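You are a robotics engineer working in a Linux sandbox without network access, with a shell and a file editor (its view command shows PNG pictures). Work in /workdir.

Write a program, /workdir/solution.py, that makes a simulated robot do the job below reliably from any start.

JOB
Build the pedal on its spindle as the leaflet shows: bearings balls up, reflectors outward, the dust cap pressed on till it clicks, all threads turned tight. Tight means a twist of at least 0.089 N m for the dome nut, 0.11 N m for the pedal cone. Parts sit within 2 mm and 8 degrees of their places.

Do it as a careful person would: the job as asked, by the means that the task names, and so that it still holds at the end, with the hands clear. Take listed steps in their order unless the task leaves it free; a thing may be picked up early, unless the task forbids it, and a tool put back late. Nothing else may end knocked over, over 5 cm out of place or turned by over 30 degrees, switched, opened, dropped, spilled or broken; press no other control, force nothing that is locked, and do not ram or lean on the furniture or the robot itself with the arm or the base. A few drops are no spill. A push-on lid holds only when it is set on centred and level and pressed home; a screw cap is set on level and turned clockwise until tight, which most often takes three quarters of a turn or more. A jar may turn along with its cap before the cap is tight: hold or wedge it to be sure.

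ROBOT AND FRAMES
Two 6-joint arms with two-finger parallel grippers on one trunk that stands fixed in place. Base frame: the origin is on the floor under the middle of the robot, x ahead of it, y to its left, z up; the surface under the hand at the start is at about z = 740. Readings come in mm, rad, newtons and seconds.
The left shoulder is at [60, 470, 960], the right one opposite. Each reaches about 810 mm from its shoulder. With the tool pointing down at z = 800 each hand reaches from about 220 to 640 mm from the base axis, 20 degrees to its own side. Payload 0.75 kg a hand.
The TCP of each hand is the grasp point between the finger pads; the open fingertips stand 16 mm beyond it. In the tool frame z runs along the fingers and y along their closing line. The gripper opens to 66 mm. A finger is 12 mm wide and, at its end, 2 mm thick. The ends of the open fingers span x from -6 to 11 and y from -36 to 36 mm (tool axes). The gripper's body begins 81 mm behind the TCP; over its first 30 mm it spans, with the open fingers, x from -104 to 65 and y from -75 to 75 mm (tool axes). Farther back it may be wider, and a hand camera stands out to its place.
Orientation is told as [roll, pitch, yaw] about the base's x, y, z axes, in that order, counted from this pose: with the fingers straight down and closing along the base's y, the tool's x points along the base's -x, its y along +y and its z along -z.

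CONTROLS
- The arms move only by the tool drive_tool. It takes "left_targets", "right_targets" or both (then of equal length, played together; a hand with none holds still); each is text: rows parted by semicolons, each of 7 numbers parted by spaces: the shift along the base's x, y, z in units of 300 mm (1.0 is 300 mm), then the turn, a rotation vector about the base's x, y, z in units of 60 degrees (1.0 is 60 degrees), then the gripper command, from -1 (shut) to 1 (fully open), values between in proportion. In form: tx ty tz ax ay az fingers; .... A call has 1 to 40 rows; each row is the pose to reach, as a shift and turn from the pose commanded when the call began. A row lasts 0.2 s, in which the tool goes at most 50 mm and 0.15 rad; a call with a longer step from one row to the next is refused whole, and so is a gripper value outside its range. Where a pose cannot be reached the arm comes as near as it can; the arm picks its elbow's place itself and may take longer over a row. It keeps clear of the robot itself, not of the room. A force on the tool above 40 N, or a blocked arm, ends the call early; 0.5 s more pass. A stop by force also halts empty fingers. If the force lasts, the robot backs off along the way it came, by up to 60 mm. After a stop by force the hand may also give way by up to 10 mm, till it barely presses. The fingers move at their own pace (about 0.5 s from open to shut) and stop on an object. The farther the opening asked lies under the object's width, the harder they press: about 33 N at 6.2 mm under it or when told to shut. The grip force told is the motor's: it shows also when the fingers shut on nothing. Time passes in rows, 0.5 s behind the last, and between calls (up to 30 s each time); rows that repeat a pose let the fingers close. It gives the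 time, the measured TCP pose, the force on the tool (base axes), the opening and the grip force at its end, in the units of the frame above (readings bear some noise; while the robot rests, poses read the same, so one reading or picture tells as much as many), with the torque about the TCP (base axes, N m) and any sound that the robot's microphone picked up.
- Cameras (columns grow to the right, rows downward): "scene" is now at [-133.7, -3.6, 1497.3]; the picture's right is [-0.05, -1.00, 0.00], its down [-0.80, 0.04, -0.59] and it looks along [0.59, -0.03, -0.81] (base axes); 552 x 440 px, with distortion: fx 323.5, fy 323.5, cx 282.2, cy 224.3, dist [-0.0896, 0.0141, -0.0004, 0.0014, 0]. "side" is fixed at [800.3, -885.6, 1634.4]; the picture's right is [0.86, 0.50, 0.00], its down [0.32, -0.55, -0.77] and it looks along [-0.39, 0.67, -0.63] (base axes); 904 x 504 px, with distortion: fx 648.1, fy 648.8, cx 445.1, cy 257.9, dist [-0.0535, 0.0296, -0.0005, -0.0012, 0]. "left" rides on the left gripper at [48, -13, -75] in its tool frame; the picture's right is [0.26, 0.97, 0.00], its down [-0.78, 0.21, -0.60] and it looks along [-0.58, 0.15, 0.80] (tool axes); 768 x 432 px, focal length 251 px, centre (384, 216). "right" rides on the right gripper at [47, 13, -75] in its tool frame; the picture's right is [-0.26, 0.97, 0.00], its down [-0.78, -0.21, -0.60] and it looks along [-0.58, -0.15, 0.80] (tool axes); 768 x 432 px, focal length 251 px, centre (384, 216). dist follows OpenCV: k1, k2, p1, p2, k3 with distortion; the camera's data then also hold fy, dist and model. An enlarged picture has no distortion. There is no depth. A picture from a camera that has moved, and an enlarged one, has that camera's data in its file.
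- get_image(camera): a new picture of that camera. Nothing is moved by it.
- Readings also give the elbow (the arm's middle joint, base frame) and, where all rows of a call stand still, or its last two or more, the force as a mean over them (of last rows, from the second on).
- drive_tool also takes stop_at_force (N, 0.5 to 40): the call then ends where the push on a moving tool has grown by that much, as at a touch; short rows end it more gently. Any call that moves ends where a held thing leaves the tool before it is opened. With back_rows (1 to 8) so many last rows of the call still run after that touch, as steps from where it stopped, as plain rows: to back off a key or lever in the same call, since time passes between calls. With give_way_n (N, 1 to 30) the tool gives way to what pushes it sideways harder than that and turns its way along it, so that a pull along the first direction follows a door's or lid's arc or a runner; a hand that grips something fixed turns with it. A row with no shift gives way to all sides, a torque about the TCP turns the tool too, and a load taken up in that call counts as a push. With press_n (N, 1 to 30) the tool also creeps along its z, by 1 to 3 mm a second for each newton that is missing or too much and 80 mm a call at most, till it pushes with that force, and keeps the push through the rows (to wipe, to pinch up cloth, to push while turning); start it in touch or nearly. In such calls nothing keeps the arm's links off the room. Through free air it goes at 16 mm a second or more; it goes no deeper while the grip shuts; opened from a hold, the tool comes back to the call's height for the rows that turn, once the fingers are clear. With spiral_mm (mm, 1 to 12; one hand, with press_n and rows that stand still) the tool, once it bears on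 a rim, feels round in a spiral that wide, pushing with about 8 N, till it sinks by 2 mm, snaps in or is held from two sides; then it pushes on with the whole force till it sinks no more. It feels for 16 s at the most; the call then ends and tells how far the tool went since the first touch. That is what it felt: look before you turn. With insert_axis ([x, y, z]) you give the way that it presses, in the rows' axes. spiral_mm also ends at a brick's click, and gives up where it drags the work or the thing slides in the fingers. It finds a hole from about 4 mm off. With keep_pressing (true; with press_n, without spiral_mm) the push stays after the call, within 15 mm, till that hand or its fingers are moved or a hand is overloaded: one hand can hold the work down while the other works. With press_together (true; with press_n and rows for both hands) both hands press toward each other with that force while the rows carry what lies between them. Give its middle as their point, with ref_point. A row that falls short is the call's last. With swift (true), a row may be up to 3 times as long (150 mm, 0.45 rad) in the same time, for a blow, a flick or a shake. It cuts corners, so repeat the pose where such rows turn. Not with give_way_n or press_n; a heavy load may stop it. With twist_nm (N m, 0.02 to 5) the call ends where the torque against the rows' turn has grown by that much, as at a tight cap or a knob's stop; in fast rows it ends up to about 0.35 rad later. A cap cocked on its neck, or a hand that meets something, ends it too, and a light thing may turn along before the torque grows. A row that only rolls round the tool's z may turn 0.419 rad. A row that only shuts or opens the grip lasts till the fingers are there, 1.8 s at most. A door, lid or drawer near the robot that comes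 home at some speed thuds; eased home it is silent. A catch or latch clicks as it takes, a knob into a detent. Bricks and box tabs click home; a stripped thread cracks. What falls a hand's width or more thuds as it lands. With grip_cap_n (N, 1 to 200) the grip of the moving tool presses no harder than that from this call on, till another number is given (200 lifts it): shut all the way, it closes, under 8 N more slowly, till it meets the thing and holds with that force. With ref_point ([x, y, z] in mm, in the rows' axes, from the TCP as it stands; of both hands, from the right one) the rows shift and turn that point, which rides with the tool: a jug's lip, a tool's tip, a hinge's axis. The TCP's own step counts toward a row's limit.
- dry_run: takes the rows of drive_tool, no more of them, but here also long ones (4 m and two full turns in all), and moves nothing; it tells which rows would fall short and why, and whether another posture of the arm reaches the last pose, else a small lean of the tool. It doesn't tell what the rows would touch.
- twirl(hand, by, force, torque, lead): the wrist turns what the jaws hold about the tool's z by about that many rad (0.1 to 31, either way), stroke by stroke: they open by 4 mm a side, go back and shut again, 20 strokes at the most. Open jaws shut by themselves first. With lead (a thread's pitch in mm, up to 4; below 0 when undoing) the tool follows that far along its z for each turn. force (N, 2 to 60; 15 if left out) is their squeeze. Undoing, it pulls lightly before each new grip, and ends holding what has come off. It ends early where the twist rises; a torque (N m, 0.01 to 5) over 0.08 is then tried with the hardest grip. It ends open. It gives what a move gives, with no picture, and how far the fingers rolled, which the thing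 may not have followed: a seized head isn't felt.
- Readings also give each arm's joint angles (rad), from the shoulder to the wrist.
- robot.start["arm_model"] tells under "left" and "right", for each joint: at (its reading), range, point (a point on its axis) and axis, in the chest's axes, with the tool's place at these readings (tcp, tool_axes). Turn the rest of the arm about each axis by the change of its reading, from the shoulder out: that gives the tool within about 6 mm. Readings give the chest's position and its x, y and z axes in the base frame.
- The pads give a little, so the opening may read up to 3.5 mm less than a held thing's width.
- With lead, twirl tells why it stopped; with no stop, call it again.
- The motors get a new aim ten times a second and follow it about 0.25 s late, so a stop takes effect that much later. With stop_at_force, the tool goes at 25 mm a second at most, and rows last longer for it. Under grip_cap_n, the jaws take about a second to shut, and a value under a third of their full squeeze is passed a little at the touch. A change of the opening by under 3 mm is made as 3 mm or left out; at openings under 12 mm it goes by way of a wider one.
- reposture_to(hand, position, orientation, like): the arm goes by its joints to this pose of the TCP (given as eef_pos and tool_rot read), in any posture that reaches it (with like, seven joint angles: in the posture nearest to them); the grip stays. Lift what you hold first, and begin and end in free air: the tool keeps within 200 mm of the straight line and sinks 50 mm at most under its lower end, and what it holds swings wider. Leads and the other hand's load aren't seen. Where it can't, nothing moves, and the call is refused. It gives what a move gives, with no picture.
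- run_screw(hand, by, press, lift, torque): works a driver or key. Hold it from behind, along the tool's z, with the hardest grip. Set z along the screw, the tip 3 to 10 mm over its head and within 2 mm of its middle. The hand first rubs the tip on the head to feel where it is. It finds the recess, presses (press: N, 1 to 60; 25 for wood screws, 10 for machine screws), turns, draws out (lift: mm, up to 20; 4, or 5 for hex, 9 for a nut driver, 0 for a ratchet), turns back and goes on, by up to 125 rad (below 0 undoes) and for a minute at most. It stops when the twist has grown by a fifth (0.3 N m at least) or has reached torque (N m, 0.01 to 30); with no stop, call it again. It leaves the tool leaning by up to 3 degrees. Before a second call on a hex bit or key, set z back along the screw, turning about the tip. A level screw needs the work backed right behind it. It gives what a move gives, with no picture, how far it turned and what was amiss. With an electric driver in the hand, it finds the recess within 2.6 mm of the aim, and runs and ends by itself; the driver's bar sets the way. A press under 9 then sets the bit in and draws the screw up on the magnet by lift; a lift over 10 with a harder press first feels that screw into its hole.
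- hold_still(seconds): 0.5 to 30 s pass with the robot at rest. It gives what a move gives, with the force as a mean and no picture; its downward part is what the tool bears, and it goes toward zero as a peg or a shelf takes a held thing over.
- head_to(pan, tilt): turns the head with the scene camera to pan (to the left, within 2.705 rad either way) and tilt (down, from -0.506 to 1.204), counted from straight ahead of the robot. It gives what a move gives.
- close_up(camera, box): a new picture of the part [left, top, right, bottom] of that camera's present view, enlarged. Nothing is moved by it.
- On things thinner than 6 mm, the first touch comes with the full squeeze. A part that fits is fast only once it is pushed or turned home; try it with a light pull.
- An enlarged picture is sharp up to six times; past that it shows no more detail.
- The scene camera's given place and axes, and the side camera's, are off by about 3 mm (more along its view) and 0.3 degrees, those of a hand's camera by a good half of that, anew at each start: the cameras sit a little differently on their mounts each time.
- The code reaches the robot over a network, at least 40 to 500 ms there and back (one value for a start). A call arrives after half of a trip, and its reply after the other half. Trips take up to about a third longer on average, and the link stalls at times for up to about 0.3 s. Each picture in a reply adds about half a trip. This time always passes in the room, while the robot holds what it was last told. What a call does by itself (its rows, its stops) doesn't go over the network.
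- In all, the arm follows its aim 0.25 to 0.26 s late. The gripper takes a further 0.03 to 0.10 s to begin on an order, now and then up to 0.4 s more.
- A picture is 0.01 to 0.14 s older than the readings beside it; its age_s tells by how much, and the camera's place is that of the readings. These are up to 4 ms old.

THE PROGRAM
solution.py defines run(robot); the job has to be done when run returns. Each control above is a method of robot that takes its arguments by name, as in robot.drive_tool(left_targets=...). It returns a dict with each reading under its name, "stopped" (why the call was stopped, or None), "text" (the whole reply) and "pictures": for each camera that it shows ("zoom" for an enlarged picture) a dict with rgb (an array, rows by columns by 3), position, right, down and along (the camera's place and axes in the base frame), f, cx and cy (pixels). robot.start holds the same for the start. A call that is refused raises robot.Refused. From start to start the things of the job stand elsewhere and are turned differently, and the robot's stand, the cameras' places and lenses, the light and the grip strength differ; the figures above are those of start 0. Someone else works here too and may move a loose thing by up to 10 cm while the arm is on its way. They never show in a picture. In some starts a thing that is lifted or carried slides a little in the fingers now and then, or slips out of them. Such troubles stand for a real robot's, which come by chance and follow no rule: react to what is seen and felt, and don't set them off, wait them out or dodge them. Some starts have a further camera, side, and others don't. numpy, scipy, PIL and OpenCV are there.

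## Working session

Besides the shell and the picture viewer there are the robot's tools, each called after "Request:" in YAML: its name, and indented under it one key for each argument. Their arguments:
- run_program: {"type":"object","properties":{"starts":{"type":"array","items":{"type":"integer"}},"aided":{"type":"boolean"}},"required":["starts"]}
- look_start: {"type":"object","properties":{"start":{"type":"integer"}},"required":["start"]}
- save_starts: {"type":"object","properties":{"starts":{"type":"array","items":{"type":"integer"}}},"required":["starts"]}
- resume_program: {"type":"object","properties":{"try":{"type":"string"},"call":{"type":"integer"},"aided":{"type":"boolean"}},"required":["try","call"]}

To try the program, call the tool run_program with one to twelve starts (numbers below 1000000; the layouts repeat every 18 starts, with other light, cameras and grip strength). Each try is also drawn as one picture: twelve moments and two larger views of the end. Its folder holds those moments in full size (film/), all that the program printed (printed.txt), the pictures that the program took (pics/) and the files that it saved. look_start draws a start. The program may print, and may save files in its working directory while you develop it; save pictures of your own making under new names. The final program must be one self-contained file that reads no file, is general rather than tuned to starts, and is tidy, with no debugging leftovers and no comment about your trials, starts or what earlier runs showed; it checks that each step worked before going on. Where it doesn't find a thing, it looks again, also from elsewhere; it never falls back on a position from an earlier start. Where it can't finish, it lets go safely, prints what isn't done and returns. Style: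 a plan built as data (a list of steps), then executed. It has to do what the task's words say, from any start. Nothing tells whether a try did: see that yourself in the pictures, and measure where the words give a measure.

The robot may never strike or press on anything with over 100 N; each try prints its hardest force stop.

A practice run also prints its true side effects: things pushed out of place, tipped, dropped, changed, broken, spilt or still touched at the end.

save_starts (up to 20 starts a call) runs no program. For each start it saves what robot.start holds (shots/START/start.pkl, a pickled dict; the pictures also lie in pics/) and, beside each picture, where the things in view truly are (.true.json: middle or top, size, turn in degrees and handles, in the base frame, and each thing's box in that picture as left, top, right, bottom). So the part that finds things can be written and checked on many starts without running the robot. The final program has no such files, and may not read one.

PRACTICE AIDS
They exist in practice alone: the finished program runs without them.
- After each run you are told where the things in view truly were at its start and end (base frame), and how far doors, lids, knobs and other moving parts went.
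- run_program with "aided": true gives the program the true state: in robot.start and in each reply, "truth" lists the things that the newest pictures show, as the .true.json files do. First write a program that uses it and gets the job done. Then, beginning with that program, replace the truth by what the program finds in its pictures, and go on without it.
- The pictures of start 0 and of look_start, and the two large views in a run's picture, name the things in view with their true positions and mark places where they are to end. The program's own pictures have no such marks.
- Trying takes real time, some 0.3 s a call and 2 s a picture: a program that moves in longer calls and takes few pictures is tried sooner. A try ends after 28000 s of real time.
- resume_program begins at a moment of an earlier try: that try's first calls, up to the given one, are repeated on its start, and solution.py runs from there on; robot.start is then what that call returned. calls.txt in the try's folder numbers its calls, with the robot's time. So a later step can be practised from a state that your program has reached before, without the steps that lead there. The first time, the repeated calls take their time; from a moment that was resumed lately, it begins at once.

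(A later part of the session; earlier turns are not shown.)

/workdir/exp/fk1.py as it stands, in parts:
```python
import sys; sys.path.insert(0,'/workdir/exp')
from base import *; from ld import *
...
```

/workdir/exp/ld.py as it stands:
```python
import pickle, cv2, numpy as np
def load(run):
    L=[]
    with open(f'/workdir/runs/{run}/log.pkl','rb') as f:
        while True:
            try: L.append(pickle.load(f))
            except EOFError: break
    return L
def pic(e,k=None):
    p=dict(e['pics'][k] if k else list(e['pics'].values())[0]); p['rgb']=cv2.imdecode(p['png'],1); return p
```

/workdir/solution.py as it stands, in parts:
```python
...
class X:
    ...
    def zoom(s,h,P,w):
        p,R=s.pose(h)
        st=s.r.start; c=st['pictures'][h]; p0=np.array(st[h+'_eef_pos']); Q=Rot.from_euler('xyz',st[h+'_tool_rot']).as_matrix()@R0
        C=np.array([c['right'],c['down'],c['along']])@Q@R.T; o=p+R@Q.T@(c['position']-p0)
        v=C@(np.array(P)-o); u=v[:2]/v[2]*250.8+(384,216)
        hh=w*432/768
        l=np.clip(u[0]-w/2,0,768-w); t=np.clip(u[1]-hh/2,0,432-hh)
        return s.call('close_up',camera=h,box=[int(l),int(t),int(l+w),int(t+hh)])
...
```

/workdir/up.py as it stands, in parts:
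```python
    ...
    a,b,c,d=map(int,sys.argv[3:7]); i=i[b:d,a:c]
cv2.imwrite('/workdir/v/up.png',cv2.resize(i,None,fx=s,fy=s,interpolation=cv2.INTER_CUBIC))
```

```bash
cd /workdir
mkdir -p src; cat > src/10_geometry.py <<'E'
"""Builds the bicycle pedal on its spindle.

Things are found by fitting models of their edges to the pictures. The two mats and the jig
serve as landmarks that tell where a hand really is, and each part is steered onto its place by
eye. Lengths are in mm and angles in rad; a pose is a 4 x 4 matrix.
"""
import itertools
from dataclasses import dataclass, field

import cv2
import numpy as np
from scipy.spatial.transform import Rotation

# ---------------------------------------------------------------- geometry

UP = np.array([0.0, 0.0, 1.0])
TOOL_DOWN = np.diag([-1.0, 1.0, -1.0])
DEG = np.pi / 180
norm = np.linalg.norm


def unit(v):
    return v / np.maximum(norm(v, axis=-1, keepdims=True), 1e-9)


def turn(vector):
    return cv2.Rodrigues(np.asarray(vector, float))[0]


def turn_vector(matrix):
    return Rotation.from_matrix(matrix).as_rotvec()


def rx(a):
    c, s = np.cos(a), np.sin(a)
    return np.array([[1, 0, 0], [0, c, -s], [0, s, c]])


def ry(a):
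    c, s = np.cos(a), np.sin(a)
    return np.array([[c, 0, s], [0, 1, 0], [-s, 0, c]])


def rz(a):
    c, s = np.cos(a), np.sin(a)
    return np.array([[c, -s, 0], [s, c, 0], [0, 0, 1]])


def pose(place=(0, 0, 0), axes=None):
    result = np.eye(4)
    result[:3, 3] = place
    if axes is not None:
        result[:3, :3] = axes
    return result


def upright(x, y, z, yaw=0.0):
    return pose((x, y, z), rz(yaw))


def inverse(frame):
    return pose(-frame[:3, :3].T @ frame[:3, 3], frame[:3, :3].T)


def carry(frame, points):
    """Points of a frame, told in its parent's axes."""
    return np.asarray(points, float) @ frame[:3, :3].T + frame[:3, 3]


def nudged(frame, twist):
    """The frame shifted by twist[:3] and turned about its own origin by twist[3:]."""
    return pose(frame[:3, 3] + twist[:3], turn(twist[3:]) @ frame[:3, :3])


def shifted(frame, shift):
    return pose(frame[:3, 3] + shift, frame[:3, :3])


def raised(frame, height):
    return shifted(frame, height * UP)


def difference(frame, origin):
    """The twist that nudges origin into frame."""
    return np.r_[frame[:3, 3] - origin[:3, 3], turn_vector(frame[:3, :3] @ origin[:3, :3].T)]


def yaw_of(frame):
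    return np.arctan2(frame[1, 0] - frame[0, 1], frame[0, 0] + frame[1, 1])


def tilt_of(frame):
    return np.arccos(np.clip(frame[2, 2], -1, 1))


def wrap(angle, period=2 * np.pi):
    return (angle + period / 2) % period - period / 2


def heading(angle):
    return np.array([np.cos(angle), np.sin(angle), 0.0])


def tool_axes(azimuth, lean=0.0):
    """Fingers down and closing level; they lean toward the azimuth, away from the camera."""
    return rz(azimuth) @ ry(-lean) @ TOOL_DOWN


E
cat > src/20_shape.py <<'E'
# ---------------------------------------------------------------- shapes

class Shape:
    """A rigid thing as edge samples, round outlines, coloured face samples and convex solids."""

    def __init__(self, step):
        self.step = step
        self.edges = np.zeros((0, 14))      # point, tangent, two face normals, rounding, weight
        self.rods = np.zeros((0, 6))        # point on an upright axis, radius, slope, weight
        self.balls = []
        self.faces = np.zeros((0, 7))       # point, normal, material
        self.solids = []                    # half spaces n . p <= d
        self.corners = np.zeros((0, 3))

    def _count(self, length, least=2):
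        return max(least, int(length / self.step + 0.37))

    def _add_edges(self, points, tangents, first, second, rounding, weight):
        if weight > 0:
            columns = [np.broadcast_to(np.asarray(c, float), points.shape) for c in (points, tangents, first, second)]
            extra = np.broadcast_to([rounding, weight], (len(points), 2))
            self.edges = np.vstack([self.edges, np.hstack(columns + [extra])])

    def line(self, start, end, first=UP, second=UP, rounding=0.0, weight=1.0):
        start, end = np.array(start, float), np.array(end, float)
        length = norm(end - start)
        count = self._count(length)
        margin = min(0.3, (rounding + 0.4) / length)
        shares = margin + (1 - 2 * margin) * (np.arange(count) + 0.5) / count
        self._add_edges(start + np.outer(shares, end - start), unit(end - start), first, second, rounding, weight)
        return self

    def circle(self, x, y, z, radius, slopes=(90, 90), weight=1.0, arc=(0, 360), rounding=0.0):
        """A level circle between two faces whose normals rise by the slopes (degrees) from outward."""
        span = (arc[1] - arc[0]) * DEG
        count = self._count(span * radius, int(3 * span))
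        angles = arc[0] * DEG + span * (np.arange(count) + 0.5) / count
        out = np.c_[np.cos(angles), np.sin(angles), np.zeros(count)]
        normals = [out * np.cos(s * DEG) + UP * np.sin(s * DEG) for s in slopes]
        self._add_edges([x, y, z] + radius * out, np.cross(UP, out), *normals, rounding, weight)
        return self

    def rod(self, x, y, low, high, radius, weight=1.0, top_radius=None):
        count = self._count(high - low)
        shares = (np.arange(count) + 0.5) / count
        growth = 0 if top_radius is None else top_radius - radius
        rows = [[x, y, low + s * (high - low), radius + s * growth, growth / (high - low), weight] for s in shares]
        self.rods = np.vstack([self.rods, rows])
        return self

    def ball(self, x, y, z, radius, above):
        self.balls.append((np.array([x, y, z], float), radius, above))
        return self

    def patch(self, points, normal, material):
        points = np.array(points, float).reshape(-1, 3)
        rows = np.c_[points, np.broadcast_to(normal, points.shape), np.full(len(points), material)]
        self.faces = np.vstack([self.faces, rows])
        return self

    def ring_patch(self, x, y, z, radius, material, slope=90, count=12):
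        out = np.array([heading(a) for a in np.arange(count) * 2 * np.pi / count])
        return self.patch([x, y, z] + radius * out, out * np.cos(slope * DEG) + UP * np.sin(slope * DEG), material)

    def solid(self, outline, low, high):
        """An upright convex prism; the outline runs counter-clockwise."""
        outline = np.array(outline, float)
        sides = unit(np.roll(outline, -1, 0) - outline)
        normals = np.c_[sides[:, 1], -sides[:, 0]]
        planes = np.c_[normals, np.zeros(len(sides)), np.sum(normals * outline, 1)]
        self.solids.append(np.vstack([planes, [0, 0, 1, high], [0, 0, -1, -low]]))
        self.corners = np.vstack([self.corners] + [np.c_[outline, np.full(len(outline), z)] for z in (low, high)])
        return self

    def drum(self, x, y, low, high, radius):
        return self.solid(polygon(x, y, radius, 12), low, high)

    def prism(self, outline, low, high, rounding=0.0, weights=(1.0, 1.0, 1.0), solid=True):
        """An upright prism with its bottom, side and top edges."""
        outline = np.array(outline, float)
        following = np.roll(outline, -1, 0)
        sides = unit(following - outline)
        normals = np.c_[sides[:, 1], -sides[:, 0], np.zeros(len(sides))]
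        for a, b, normal, before in zip(outline, following, normals, np.roll(normals, 1, 0)):
            self.line([*a, low], [*b, low], normal, -UP, rounding, weights[0])
            self.line([*a, low], [*a, high], normal, before, rounding, weights[1])
            self.line([*a, high], [*b, high], normal, UP, rounding, weights[2])
        return self.solid(outline, low, high) if solid else self

    def lathe(self, x, y, profile, weights):
        """A turned body; the profile lists (radius, z) up its outside, and each corner has a weight."""
        steps = np.diff(np.array(profile, float), axis=0)
        slopes = [-90] + list(np.degrees(np.arctan2(-steps[:, 0], steps[:, 1]))) + [90]
        for (radius, z), below, above, weight in zip(profile, slopes, slopes[1:], weights):
            self.circle(x, y, z, radius, (below, above), weight)
        for (r0, z0), (r1, z1) in zip(profile, profile[1:]):
            if z1 - z0 > 1.3:
                self.rod(x, y, z0, z1, r0, top_radius=r1)
            if z1 > z0:
                self.drum(x, y, z0, z1, min(r0, r1))
        return self

    def outline(self, eye):
        """Points, tangents and weights of the edges that face an eye (in the shape's axes)."""
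        e = self.edges
        points, tangents, first, second = e[:, 0:3], e[:, 3:6], e[:, 6:9], e[:, 9:12]
        rays = unit(eye - points)
        facing = [np.sum(rays * n, 1) > 0.02 for n in (first, second)]
        contour = facing[0] != facing[1]
        across = unit(np.cross(tangents, rays))
        across *= np.sign(np.sum(across * (first + second), 1))[:, None]
        points = points + e[:, 12:13] * (across - first - second)
        weights = e[:, 13] * np.where(contour | (facing[0] & (e[:, 12] == 0)), 1.0, 0.0)
        found = [(points, tangents, weights)]
        if len(self.rods):
            centres, radii, slopes = self.rods[:, :3], self.rods[:, 3], self.rods[:, 4]
            rays = eye - centres
            cosine = (radii + slopes * rays[:, 2]) / np.maximum(norm(rays[:, :2], axis=1), 1e-6)
            for side in (1, -1):
                angles = np.arctan2(rays[:, 1], rays[:, 0]) + side * np.arccos(np.clip(cosine, -1, 1))
                out = np.c_[np.cos(angles), np.sin(angles), np.zeros(len(angles))]
                found.append((centres + radii[:, None] * out, unit(UP + slopes[:, None] * out),
                              self.rods[:, 5] * (abs(cosine) < 0.9)))
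        for centre, radius, above in self.balls:
            ray, share = unit(eye - centre), radius / norm(eye - centre)
            u = unit(np.cross(ray, [0.3, 0.9, 0.01]))
            angles = np.arange(24)[:, None] * np.pi / 12
            out = np.cos(angles) * u + np.sin(angles) * np.cross(ray, u)
            points = centre + radius * (share * ray + np.sqrt(1 - share ** 2) * out)
            found.append((points, np.cross(ray, out), 1.0 * (points[:, 2] > above)))
        return [np.concatenate(column) for column in zip(*found)]

    def hides(self, points, eye, skin=0.45):
        """Which points lie behind this shape from the eye (all in the shape's axes)."""
        hidden = np.zeros(len(points), bool)
        if not self.solids:
            return hidden
        centre = (self.corners.min(0) + self.corners.max(0)) / 2
        rays = eye - points
        share = np.clip(np.sum((centre - points) * rays, 1) / np.sum(rays * rays, 1), 0, 1)
        near = np.flatnonzero(norm(points + share[:, None] * rays - centre, axis=1) < norm(self.corners - centre, axis=1).max())
        for planes in self.solids if len(near) else []:
            room = planes[:, 3] - skin - points[near] @ planes[:, :3].T
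            rate = rays[near] @ planes[:, :3].T
            crossing = room / np.where(abs(rate) < 1e-9, 1e-9, rate)
            enter = np.where(rate <= -1e-9, crossing, 0).max(1)
            leave = np.where(rate > -1e-9, crossing, 1).min(1)
            hidden[near[np.maximum(enter, 0) < np.minimum(leave, 1)]] = True
        return hidden

    def gap(self, points):
        """About how far each point (in the shape's axes) lies outside the shape."""
        return np.min([(points @ p[:, :3].T - p[:, 3]).max(1) for p in self.solids], axis=0)


def polygon(x, y, radius, count, phase=0.0):
    return [[x, y] + radius * heading(phase + 2 * np.pi * k / count)[:2] for k in range(count)]


def rectangle(x, y, length, width):
    return [(x + i * length / 2, y + j * width / 2) for i, j in ((-1, -1), (1, -1), (1, 1), (-1, 1))]


@dataclass(eq=False)
class Body:
    """A shape at a pose. spread tells how far it may lie off: x, y, z, tilt and yaw."""
    shape: Shape
    pose: np.ndarray
    spread: tuple = None
    name: str = ""
    support: float = 0.0

    def moved(self, frame=None, spread=None):
        return Body(self.shape, self.pose if frame is None else frame, spread, self.name, self.support)

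    def hides(self, points, eye):
        back = inverse(self.pose)
        return self.shape.hides(carry(back, points), carry(back, eye))

    def gap(self, points):
        return self.shape.gap(carry(inverse(self.pose), points))

    @property
    def place(self):
        return self.pose[:3, 3]


E
cat > src/30_fit.py <<'E'
# ---------------------------------------------------------------- fitting shapes to pictures

class Picture:
    """An undistorted picture with maps of its edges."""

    def __init__(self, data):
        self.rgb, self.f, self.centre = data["rgb"], data["f"], np.array([data["cx"], data["cy"]])
        self.size = np.array(self.rgb.shape[1::-1])
        u, _, vt = np.linalg.svd(np.array([data["right"], data["down"], data["along"]]).T)
        self.told = pose(data["position"], u @ vt)
        self.light = np.log(self.rgb.astype(np.float32) + 20)
        self.tensor = self._tensor(self.light, 1.1)
        self.responses = {}

    @staticmethod
    def _tensor(light, blur):
        smooth = cv2.GaussianBlur(light, (0, 0), blur)
        gx, gy = (cv2.Sobel(smooth, cv2.CV_32F, i, 1 - i, scale=1 / 8) for i in (1, 0))
        return np.dstack([(gx * gx).sum(2), (gx * gy).sum(2), (gy * gy).sum(2)])

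    @staticmethod
    def _strength(tensor, nx, ny):
        """The contrast of edges whose normal is near (nx, ny)."""
        across = tensor[..., 0] * nx * nx + 2 * tensor[..., 1] * nx * ny + tensor[..., 2] * ny * ny
        along = tensor[..., 0] + tensor[..., 2] - across
        return np.sqrt(np.maximum(across - 5 * along, 0))

    def project(self, points):
        """Pixels of points in the camera's axes."""
        return self.f * points[..., :2] / np.maximum(points[..., 2:], 1e-3) + self.centre

    def ray(self, pixels):
        pixels = np.asarray(pixels, float)
        return np.concatenate([(pixels - self.centre) / self.f, np.ones(pixels.shape[:-1] + (1,))], -1)

    def shows(self, pixels, margin=3):
        return np.all((pixels > margin) & (pixels < self.size - 1 - margin), axis=-1)

    def crossings(self, pixels, normals, reach, keep=5):
        """Offsets along the normals, and clearness from 0 to 1, of the best edges near each pixel."""
        offsets = np.arange(-reach - 1, reach + 2, dtype=float)
        tangents = normals[:, ::-1] * [1, -1]
        tensor = 0
        for aside in (-2, 0, 2):
            spots = (pixels + aside * tangents)[:, None] + offsets[:, None] * normals[:, None]
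            tensor = tensor + cv2.remap(self.tensor, spots.astype(np.float32), None, cv2.INTER_LINEAR) / 3
        profile = self._strength(tensor, normals[:, :1], normals[:, 1:])
        before, here, after = profile[:, :-2], profile[:, 1:-1], profile[:, 2:]
        clear = np.where((here > before) & (here >= after), here ** 2 / (here ** 2 + 0.03 ** 2), 0)
        fine = offsets[1:-1] + np.clip(0.5 * (after - before) / np.maximum(2 * here - before - after, 1e-6), -0.5, 0.5)
        best = np.argsort(-clear * np.exp(-0.5 * (fine / reach) ** 2), axis=1)[:, :keep]
        return np.take_along_axis(fine, best, 1), np.take_along_axis(clear, best, 1)

    def response(self, shrink):
        """For eight directions, how much an edge near each pixel of a shrunken picture stands out."""
        if shrink not in self.responses:
            small = cv2.resize(self.light, None, fx=1 / shrink, fy=1 / shrink, interpolation=cv2.INTER_AREA)
            tensor, layers = self._tensor(small, 0.8), []
            for angle in np.arange(8) * np.pi / 8:
                strength = self._strength(tensor, float(np.cos(angle)), float(np.sin(angle)))
                clear = strength ** 2 / (strength ** 2 + (0.04 * shrink ** 0.5) ** 2)
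                layers.append(cv2.GaussianBlur(clear, (0, 0), 0.8) - 0.5 * cv2.GaussianBlur(clear, (0, 0), 5))
            self.responses[shrink] = np.pad(layers, ((0, 0), (1, 1), (1, 1)))
        return self.responses[shrink]


@dataclass(eq=False)
class Sight:
    """Pictures taken from one camera pose, with the bodies that ride along and block the view."""
    pictures: list
    pose: np.ndarray
    spread: tuple = None
    riders: list = field(default_factory=list)

    def samples(self, body, picture, others=()):
        """The body's edge samples in plain view: points, pixels, pixel normals and weights."""
        eye = self.pose[:3, 3]
        points, tangents, weights = body.shape.outline(carry(inverse(body.pose), eye))
        points, tangents = carry(body.pose, points), tangents @ body.pose[:3, :3].T
        back = inverse(self.pose)
        local = carry(back, points)
        pixels = picture.project(local)
        chosen = np.flatnonzero((weights > 0) & (local[:, 2] > 12) & picture.shows(pixels))
        chosen = chosen[~self.hidden(points[chosen], [body, *others])]
        along = picture.project(carry(back, points[chosen] + 0.1 * tangents[chosen])) - pixels[chosen]
        weights = weights[chosen] * np.minimum(1, norm(along, axis=1) * 10 * body.shape.step / 4)
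        return points[chosen], pixels[chosen], unit(along)[:, ::-1] * [1, -1], weights, chosen

    def hidden(self, points, bodies):
        hidden = np.zeros(len(points), bool)
        for body in {id(b): b for b in bodies}.values():
            hidden |= body.hides(points, self.pose[:3, 3])
        local = carry(inverse(self.pose), points)
        for rider in self.riders:
            hidden |= rider.hides(local, np.zeros(3))
        return hidden

    def pixel_rates(self, picture, points):
        """How the pixels of points move as the points move: N x 2 x 3."""
        local = carry(inverse(self.pose), points)
        axes = self.pose[:3, :3].T
        return picture.f / local[:, 2, None, None] * (axes[:2] - (local[:, :2] / local[:, 2:])[:, :, None] * axes[2])

    def on_level(self, picture, pixels, z):
        """Where the pixels' rays meet the height z."""
        rays = picture.ray(pixels) @ self.pose[:3, :3].T
        return self.pose[:3, 3] + rays * ((z - self.pose[2, 3]) / np.minimum(rays[..., 2:], -1e-3))


def sigmas(item):
    x, y, z, tilt, yaw = item.spread
    return np.maximum([x, y, z, tilt * DEG, tilt * DEG, yaw * DEG], 1e-5)


def twist_rates(rates, points, origin):
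    """Extends rates by a point's shift to rates by a twist about the origin."""
    arms = (points - origin).reshape(len(points), *[1] * (rates.ndim - 2), 3)
    return np.concatenate([rates, np.cross(arms, rates)], -1)


def fit(sights, bodies, others=(), reaches=(12, 6, 3), priors=None):
    """Refines the sights and bodies that have a spread, and rates each body's support from 0 to 1.

    Returns the covariance of each of them.
    """
    free = [item for item in [*sights, *bodies] if item.spread is not None]
    column = {item: 6 * k for k, item in enumerate(free)}
    means = {item: (priors or {}).get(item, item.pose) for item in free}
    stiffness = np.concatenate([sigmas(item) ** -2 for item in free] + [np.zeros(0)])
    everything = [*bodies, *others]
    system = np.diag(stiffness)
    for reach in reaches:
        blocks = []
        for sight, (index, body) in itertools.product(sights, enumerate(bodies)):
            for picture in sight.pictures:
                points, pixels, normals, weights, _ = sight.samples(body, picture, everything)
                if len(points):
                    slopes = np.einsum("ni,nij->nj", normals, sight.pixel_rates(picture, points))
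                    rows = np.zeros((len(points), len(stiffness)))
                    for item, sign in ((body, 1), (sight, -1)):
                        if item in column:
                            rows[:, column[item]:column[item] + 6] = sign * twist_rates(slopes, points, item.pose[:3, 3])
                    blocks.append((rows, weights, np.full(len(points), index), *picture.crossings(pixels, normals, reach)))
        if not blocks:
            for body in bodies:
                body.support = 0.0
            break
        rows, weights, owners, offsets, clear = (np.concatenate(part) for part in zip(*blocks))
        drift = np.concatenate([difference(item.pose, means[item]) for item in free] + [np.zeros(0)])
        step = np.zeros(len(stiffness))
        for width in np.geomspace(reach / 2, max(reach / 5, 1.0), 6):
            odds = clear * np.exp(-0.5 * ((offsets - (rows @ step)[:, None]) / width) ** 2)
            total = odds.sum(1) + 1e-9
            trust = weights * total / (total + 0.25) / (4 * max(width, 1.5) ** 2)
            system = rows.T @ (rows * trust[:, None]) + np.diag(stiffness)
            step = np.linalg.solve(system, rows.T @ (trust * (odds * offsets).sum(1) / total) - stiffness * drift)
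        for item, k in column.items():
            item.pose = nudged(item.pose, step[k:k + 6])
        match = (np.sqrt(clear) * np.exp(-0.5 * ((offsets - (rows @ step)[:, None]) / 1.8) ** 2)).max(1)
        for index, body in enumerate(bodies):
            mine = weights * (owners == index)
            body.support = float(mine @ match / (mine.sum() + 2))
    covariance = np.linalg.inv(system)
    return {item: covariance[k:k + 6, k:k + 6] for item, k in column.items()}


def search(sight, bodies, mover, others=(), count=2500, keep=3):
    """Likely poses of the mover, a body or the sight itself, within about twice its spread."""
    random = np.random.default_rng(0)
    origin, layers = mover.pose[:3, 3], []
    for picture in sight.pictures:
        found = [sight.samples(body, picture, [*bodies, *others])[:4] for body in bodies]
        points, pixels, normals, weights = (np.concatenate(part) for part in zip(*found))
        if len(points) > 5:
            some = slice(None, None, 1 + len(points) // 260)
            rates = twist_rates(sight.pixel_rates(picture, points[some]), points[some], origin)
            bins = np.round(np.arctan2(normals[some, 1], normals[some, 0]) * 8 / np.pi).astype(int) % 8
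            layers.append((picture, pixels[some], rates * (-1 if mover is sight else 1), bins, weights[some]))
    if not layers:
        return [mover.pose]
    scale = sigmas(mover)
    metric = sum(np.einsum("nij,nik->jk", rates, rates) / len(rates) for _, _, rates, _, _ in layers) / len(layers)
    travel = np.sqrt(np.diag(metric) @ scale ** 2)

    def rate(twists, shrink):
        total = -0.012 * np.sum((twists / scale) ** 2, 1)
        for picture, pixels, rates, bins, weights in layers:
            response = picture.response(shrink)
            spots = (pixels.ravel() + twists @ rates.reshape(-1, 6).T).reshape(len(twists), -1, 2)
            spots = np.clip((spots + 0.5) / shrink + 1, 0, np.array(response.shape[:0:-1]) - 1).astype(int)
            total = total + response[bins, spots[..., 1], spots[..., 0]] @ weights / weights.sum() / len(layers)
        return total

    def distinct(twists, scores, number, apart):
        chosen = []
        for k in np.argsort(-scores)[:400]:
            if all((twists[k] - c) @ metric @ (twists[k] - c) > apart ** 2 for c in chosen):
                chosen.append(twists[k])
                if len(chosen) == number:
                    break
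        return np.array(chosen)

    shrink = 4 if travel > 30 else 2
    twists = random.normal(size=(count, 6)) * scale * 1.15
    twists[0] = 0
    for width in (2.5, 1.5, 0.9):
        seeds = distinct(twists, rate(twists, shrink), 12, 2.5 * shrink)
        jitter = np.linalg.cholesky(np.linalg.inv(metric / (0.6 * width * shrink) ** 2 + np.diag(4 / scale ** 2)))
        twists = np.vstack([seeds, np.repeat(seeds, count // 30, 0) + random.normal(size=(len(seeds) * (count // 30), 6)) @ jitter.T])
    return [nudged(mover.pose, t) for t in distinct(twists, rate(twists, 2), keep, 2.5 * shrink)]


E
cat > exp/dev.py <<'E'
import sys,glob,os,pickle,json,time
sys.path.insert(0,'/workdir/exp')
from ld import *
for _f in sorted(glob.glob('/workdir/src/[0-9]*.py')): exec(compile(open(_f).read(),_f,'exec'))
np.set_printoptions(suppress=True,linewidth=170,precision=2)
def draw(sight,bodies,k=0,others=(),scale=1,gamma=1.0):
    p=sight.pictures[k]; im=cv2.cvtColor(p.rgb,cv2.COLOR_RGB2BGR)
    if gamma!=1: im=(255*(im/255.)**gamma).astype(np.uint8)
    im=cv2.resize(im,None,fx=scale,fy=scale,interpolation=cv2.INTER_CUBIC)
    for b in bodies:
        P,px,n,w,_=sight.samples(b,p,[*bodies,*others])
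        for u in px: cv2.circle(im,tuple(int(v) for v in np.round(((u+.5)*scale-.5)*16)),16,(0,255,0),-1,cv2.LINE_AA,4)
    return im
def tile(ims,out,cols=2,labels=None):
    h=max(i.shape[0] for i in ims); w=max(i.shape[1] for i in ims); rows=(len(ims)+cols-1)//cols
    M=np.zeros((rows*h,cols*w,3),np.uint8)
    for k,i in enumerate(ims):
        i=i.copy()
        if labels: cv2.putText(i,str(labels[k]),(5,18),0,0.55,(0,255,255),1)
        M[(k//cols)*h:(k//cols)*h+i.shape[0],(k%cols)*w:(k%cols)*w+i.shape[1]]=i
    cv2.imwrite('/workdir/v/'+out+'.png',M)
def lookat(p,pose_,centre,yaw,size,res=4):
    "orthophoto of the level z=centre[2]"
    g=np.mgrid[-size[1]/2:size[1]/2:1/res,-size[0]/2:size[0]/2:1/res]
    P=carry(upright(*centre,yaw),np.dstack([g[1],-g[0],0*g[0]]))
    return cv2.cvtColor(cv2.remap(p.rgb,p.project(carry(inverse(pose_),P)).astype(np.float32),None,cv2.INTER_CUBIC),cv2.COLOR_RGB2BGR)
E
cat > exp/m1.py <<'E'
from dev import *
def rp(run,n):
    d=json.load(open(f'/workdir/runs/{run}/pics/{n}.json')); d['rgb']=cv2.imread(f'/workdir/runs/{run}/pics/{n}.png')[...,::-1].copy(); return Picture(d)
for n,pix,z,c,yaw in [('005_zoom',[(34,88),(445,99),(514,373),(49,361)],749,(362,-280,749),-95),
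  ('005_zoom',[(109,297),(214,299),(324,303),(426,306),(300,213)],760,(362,-280,749),-95),
  ('005_zoom',[(145,137),(99,219),(186,221),(402,228)],750,(362,-280,749),-95),
  ('003_zoom',[(121,129),(32,350),(409,384)],749,(379,280,762),-99),
  ('003_zoom',[(135,153),(247,159),(240,187),(127,180),(135,281)],759,(379,280,762),-99),
  ('003_zoom',[(273,305),(369,313),(328,190)],749,(379,280,762),-99),
  ('004_zoom',[(110,177),(394,152),(432,325),(131,352)],760,(371,-68,762),-86),
  ('004_zoom',[(207,319),(350,306),(353,326),(207,340)],760,(371,-68,762),-86),
  ('004_zoom',[(177,187),(203,185),(186,265),(214,262),(323,174),(349,172),(335,246),(363,244),(268,238)],783,(371,-68,762),-86),
  ('004_zoom',[(276,95)],869,(371,-68,762),-86),
  ]:
    p=rp('002_start0',n); s=Sight([p],p.told)
    print(n,z,carry(inverse(upright(*c,yaw*DEG)),s.on_level(p,pix,z))[:,:2].round(1).tolist())
E
cd exp; python3 m1.py
```

```text
005_zoom 749 [[-121.9, 97.1], [126.6, 98.1], [126.4, -90.2], [-122.1, -92.4]]
005_zoom 760 [[-89.1, -57.6], [-32.0, -56.7], [27.5, -56.9], [82.6, -56.7], [23.0, 2.4]]
005_zoom 750 [[-57.7, 61.2], [-89.1, 0.9], [-39.5, 1.4], [83.0, 1.3]]
003_zoom 749 [[-59.4, 137.2], [-56.7, -52.0], [191.5, -50.5]]
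003_zoom 759 [[-36.7, 108.5], [44.1, 111.7], [45.9, 86.5], [-34.6, 84.0], [-2.2, 1.5]]
003_zoom 749 [[90.1, -1.1], [154.8, -0.4], [104.3, 98.0]]
004_zoom 760 [[-65.5, 47.5], [63.9, 46.2], [63.3, -47.1], [-65.7, -45.3]]
004_zoom 760 [[-31.7, -32.7], [30.1, -33.5], [29.7, -43.6], [-33.1, -43.2]]
004_zoom 783 [[-38.2, 21.6], [-26.8, 21.3], [-39.2, -19.4], [-27.3, -19.3], [25.9, 21.0], [37.3, 20.7], [24.8, -17.3], [36.8, -17.7], [-2.8, -9.8]]
004_zoom 869 [[-1.4, -1.0]]
```

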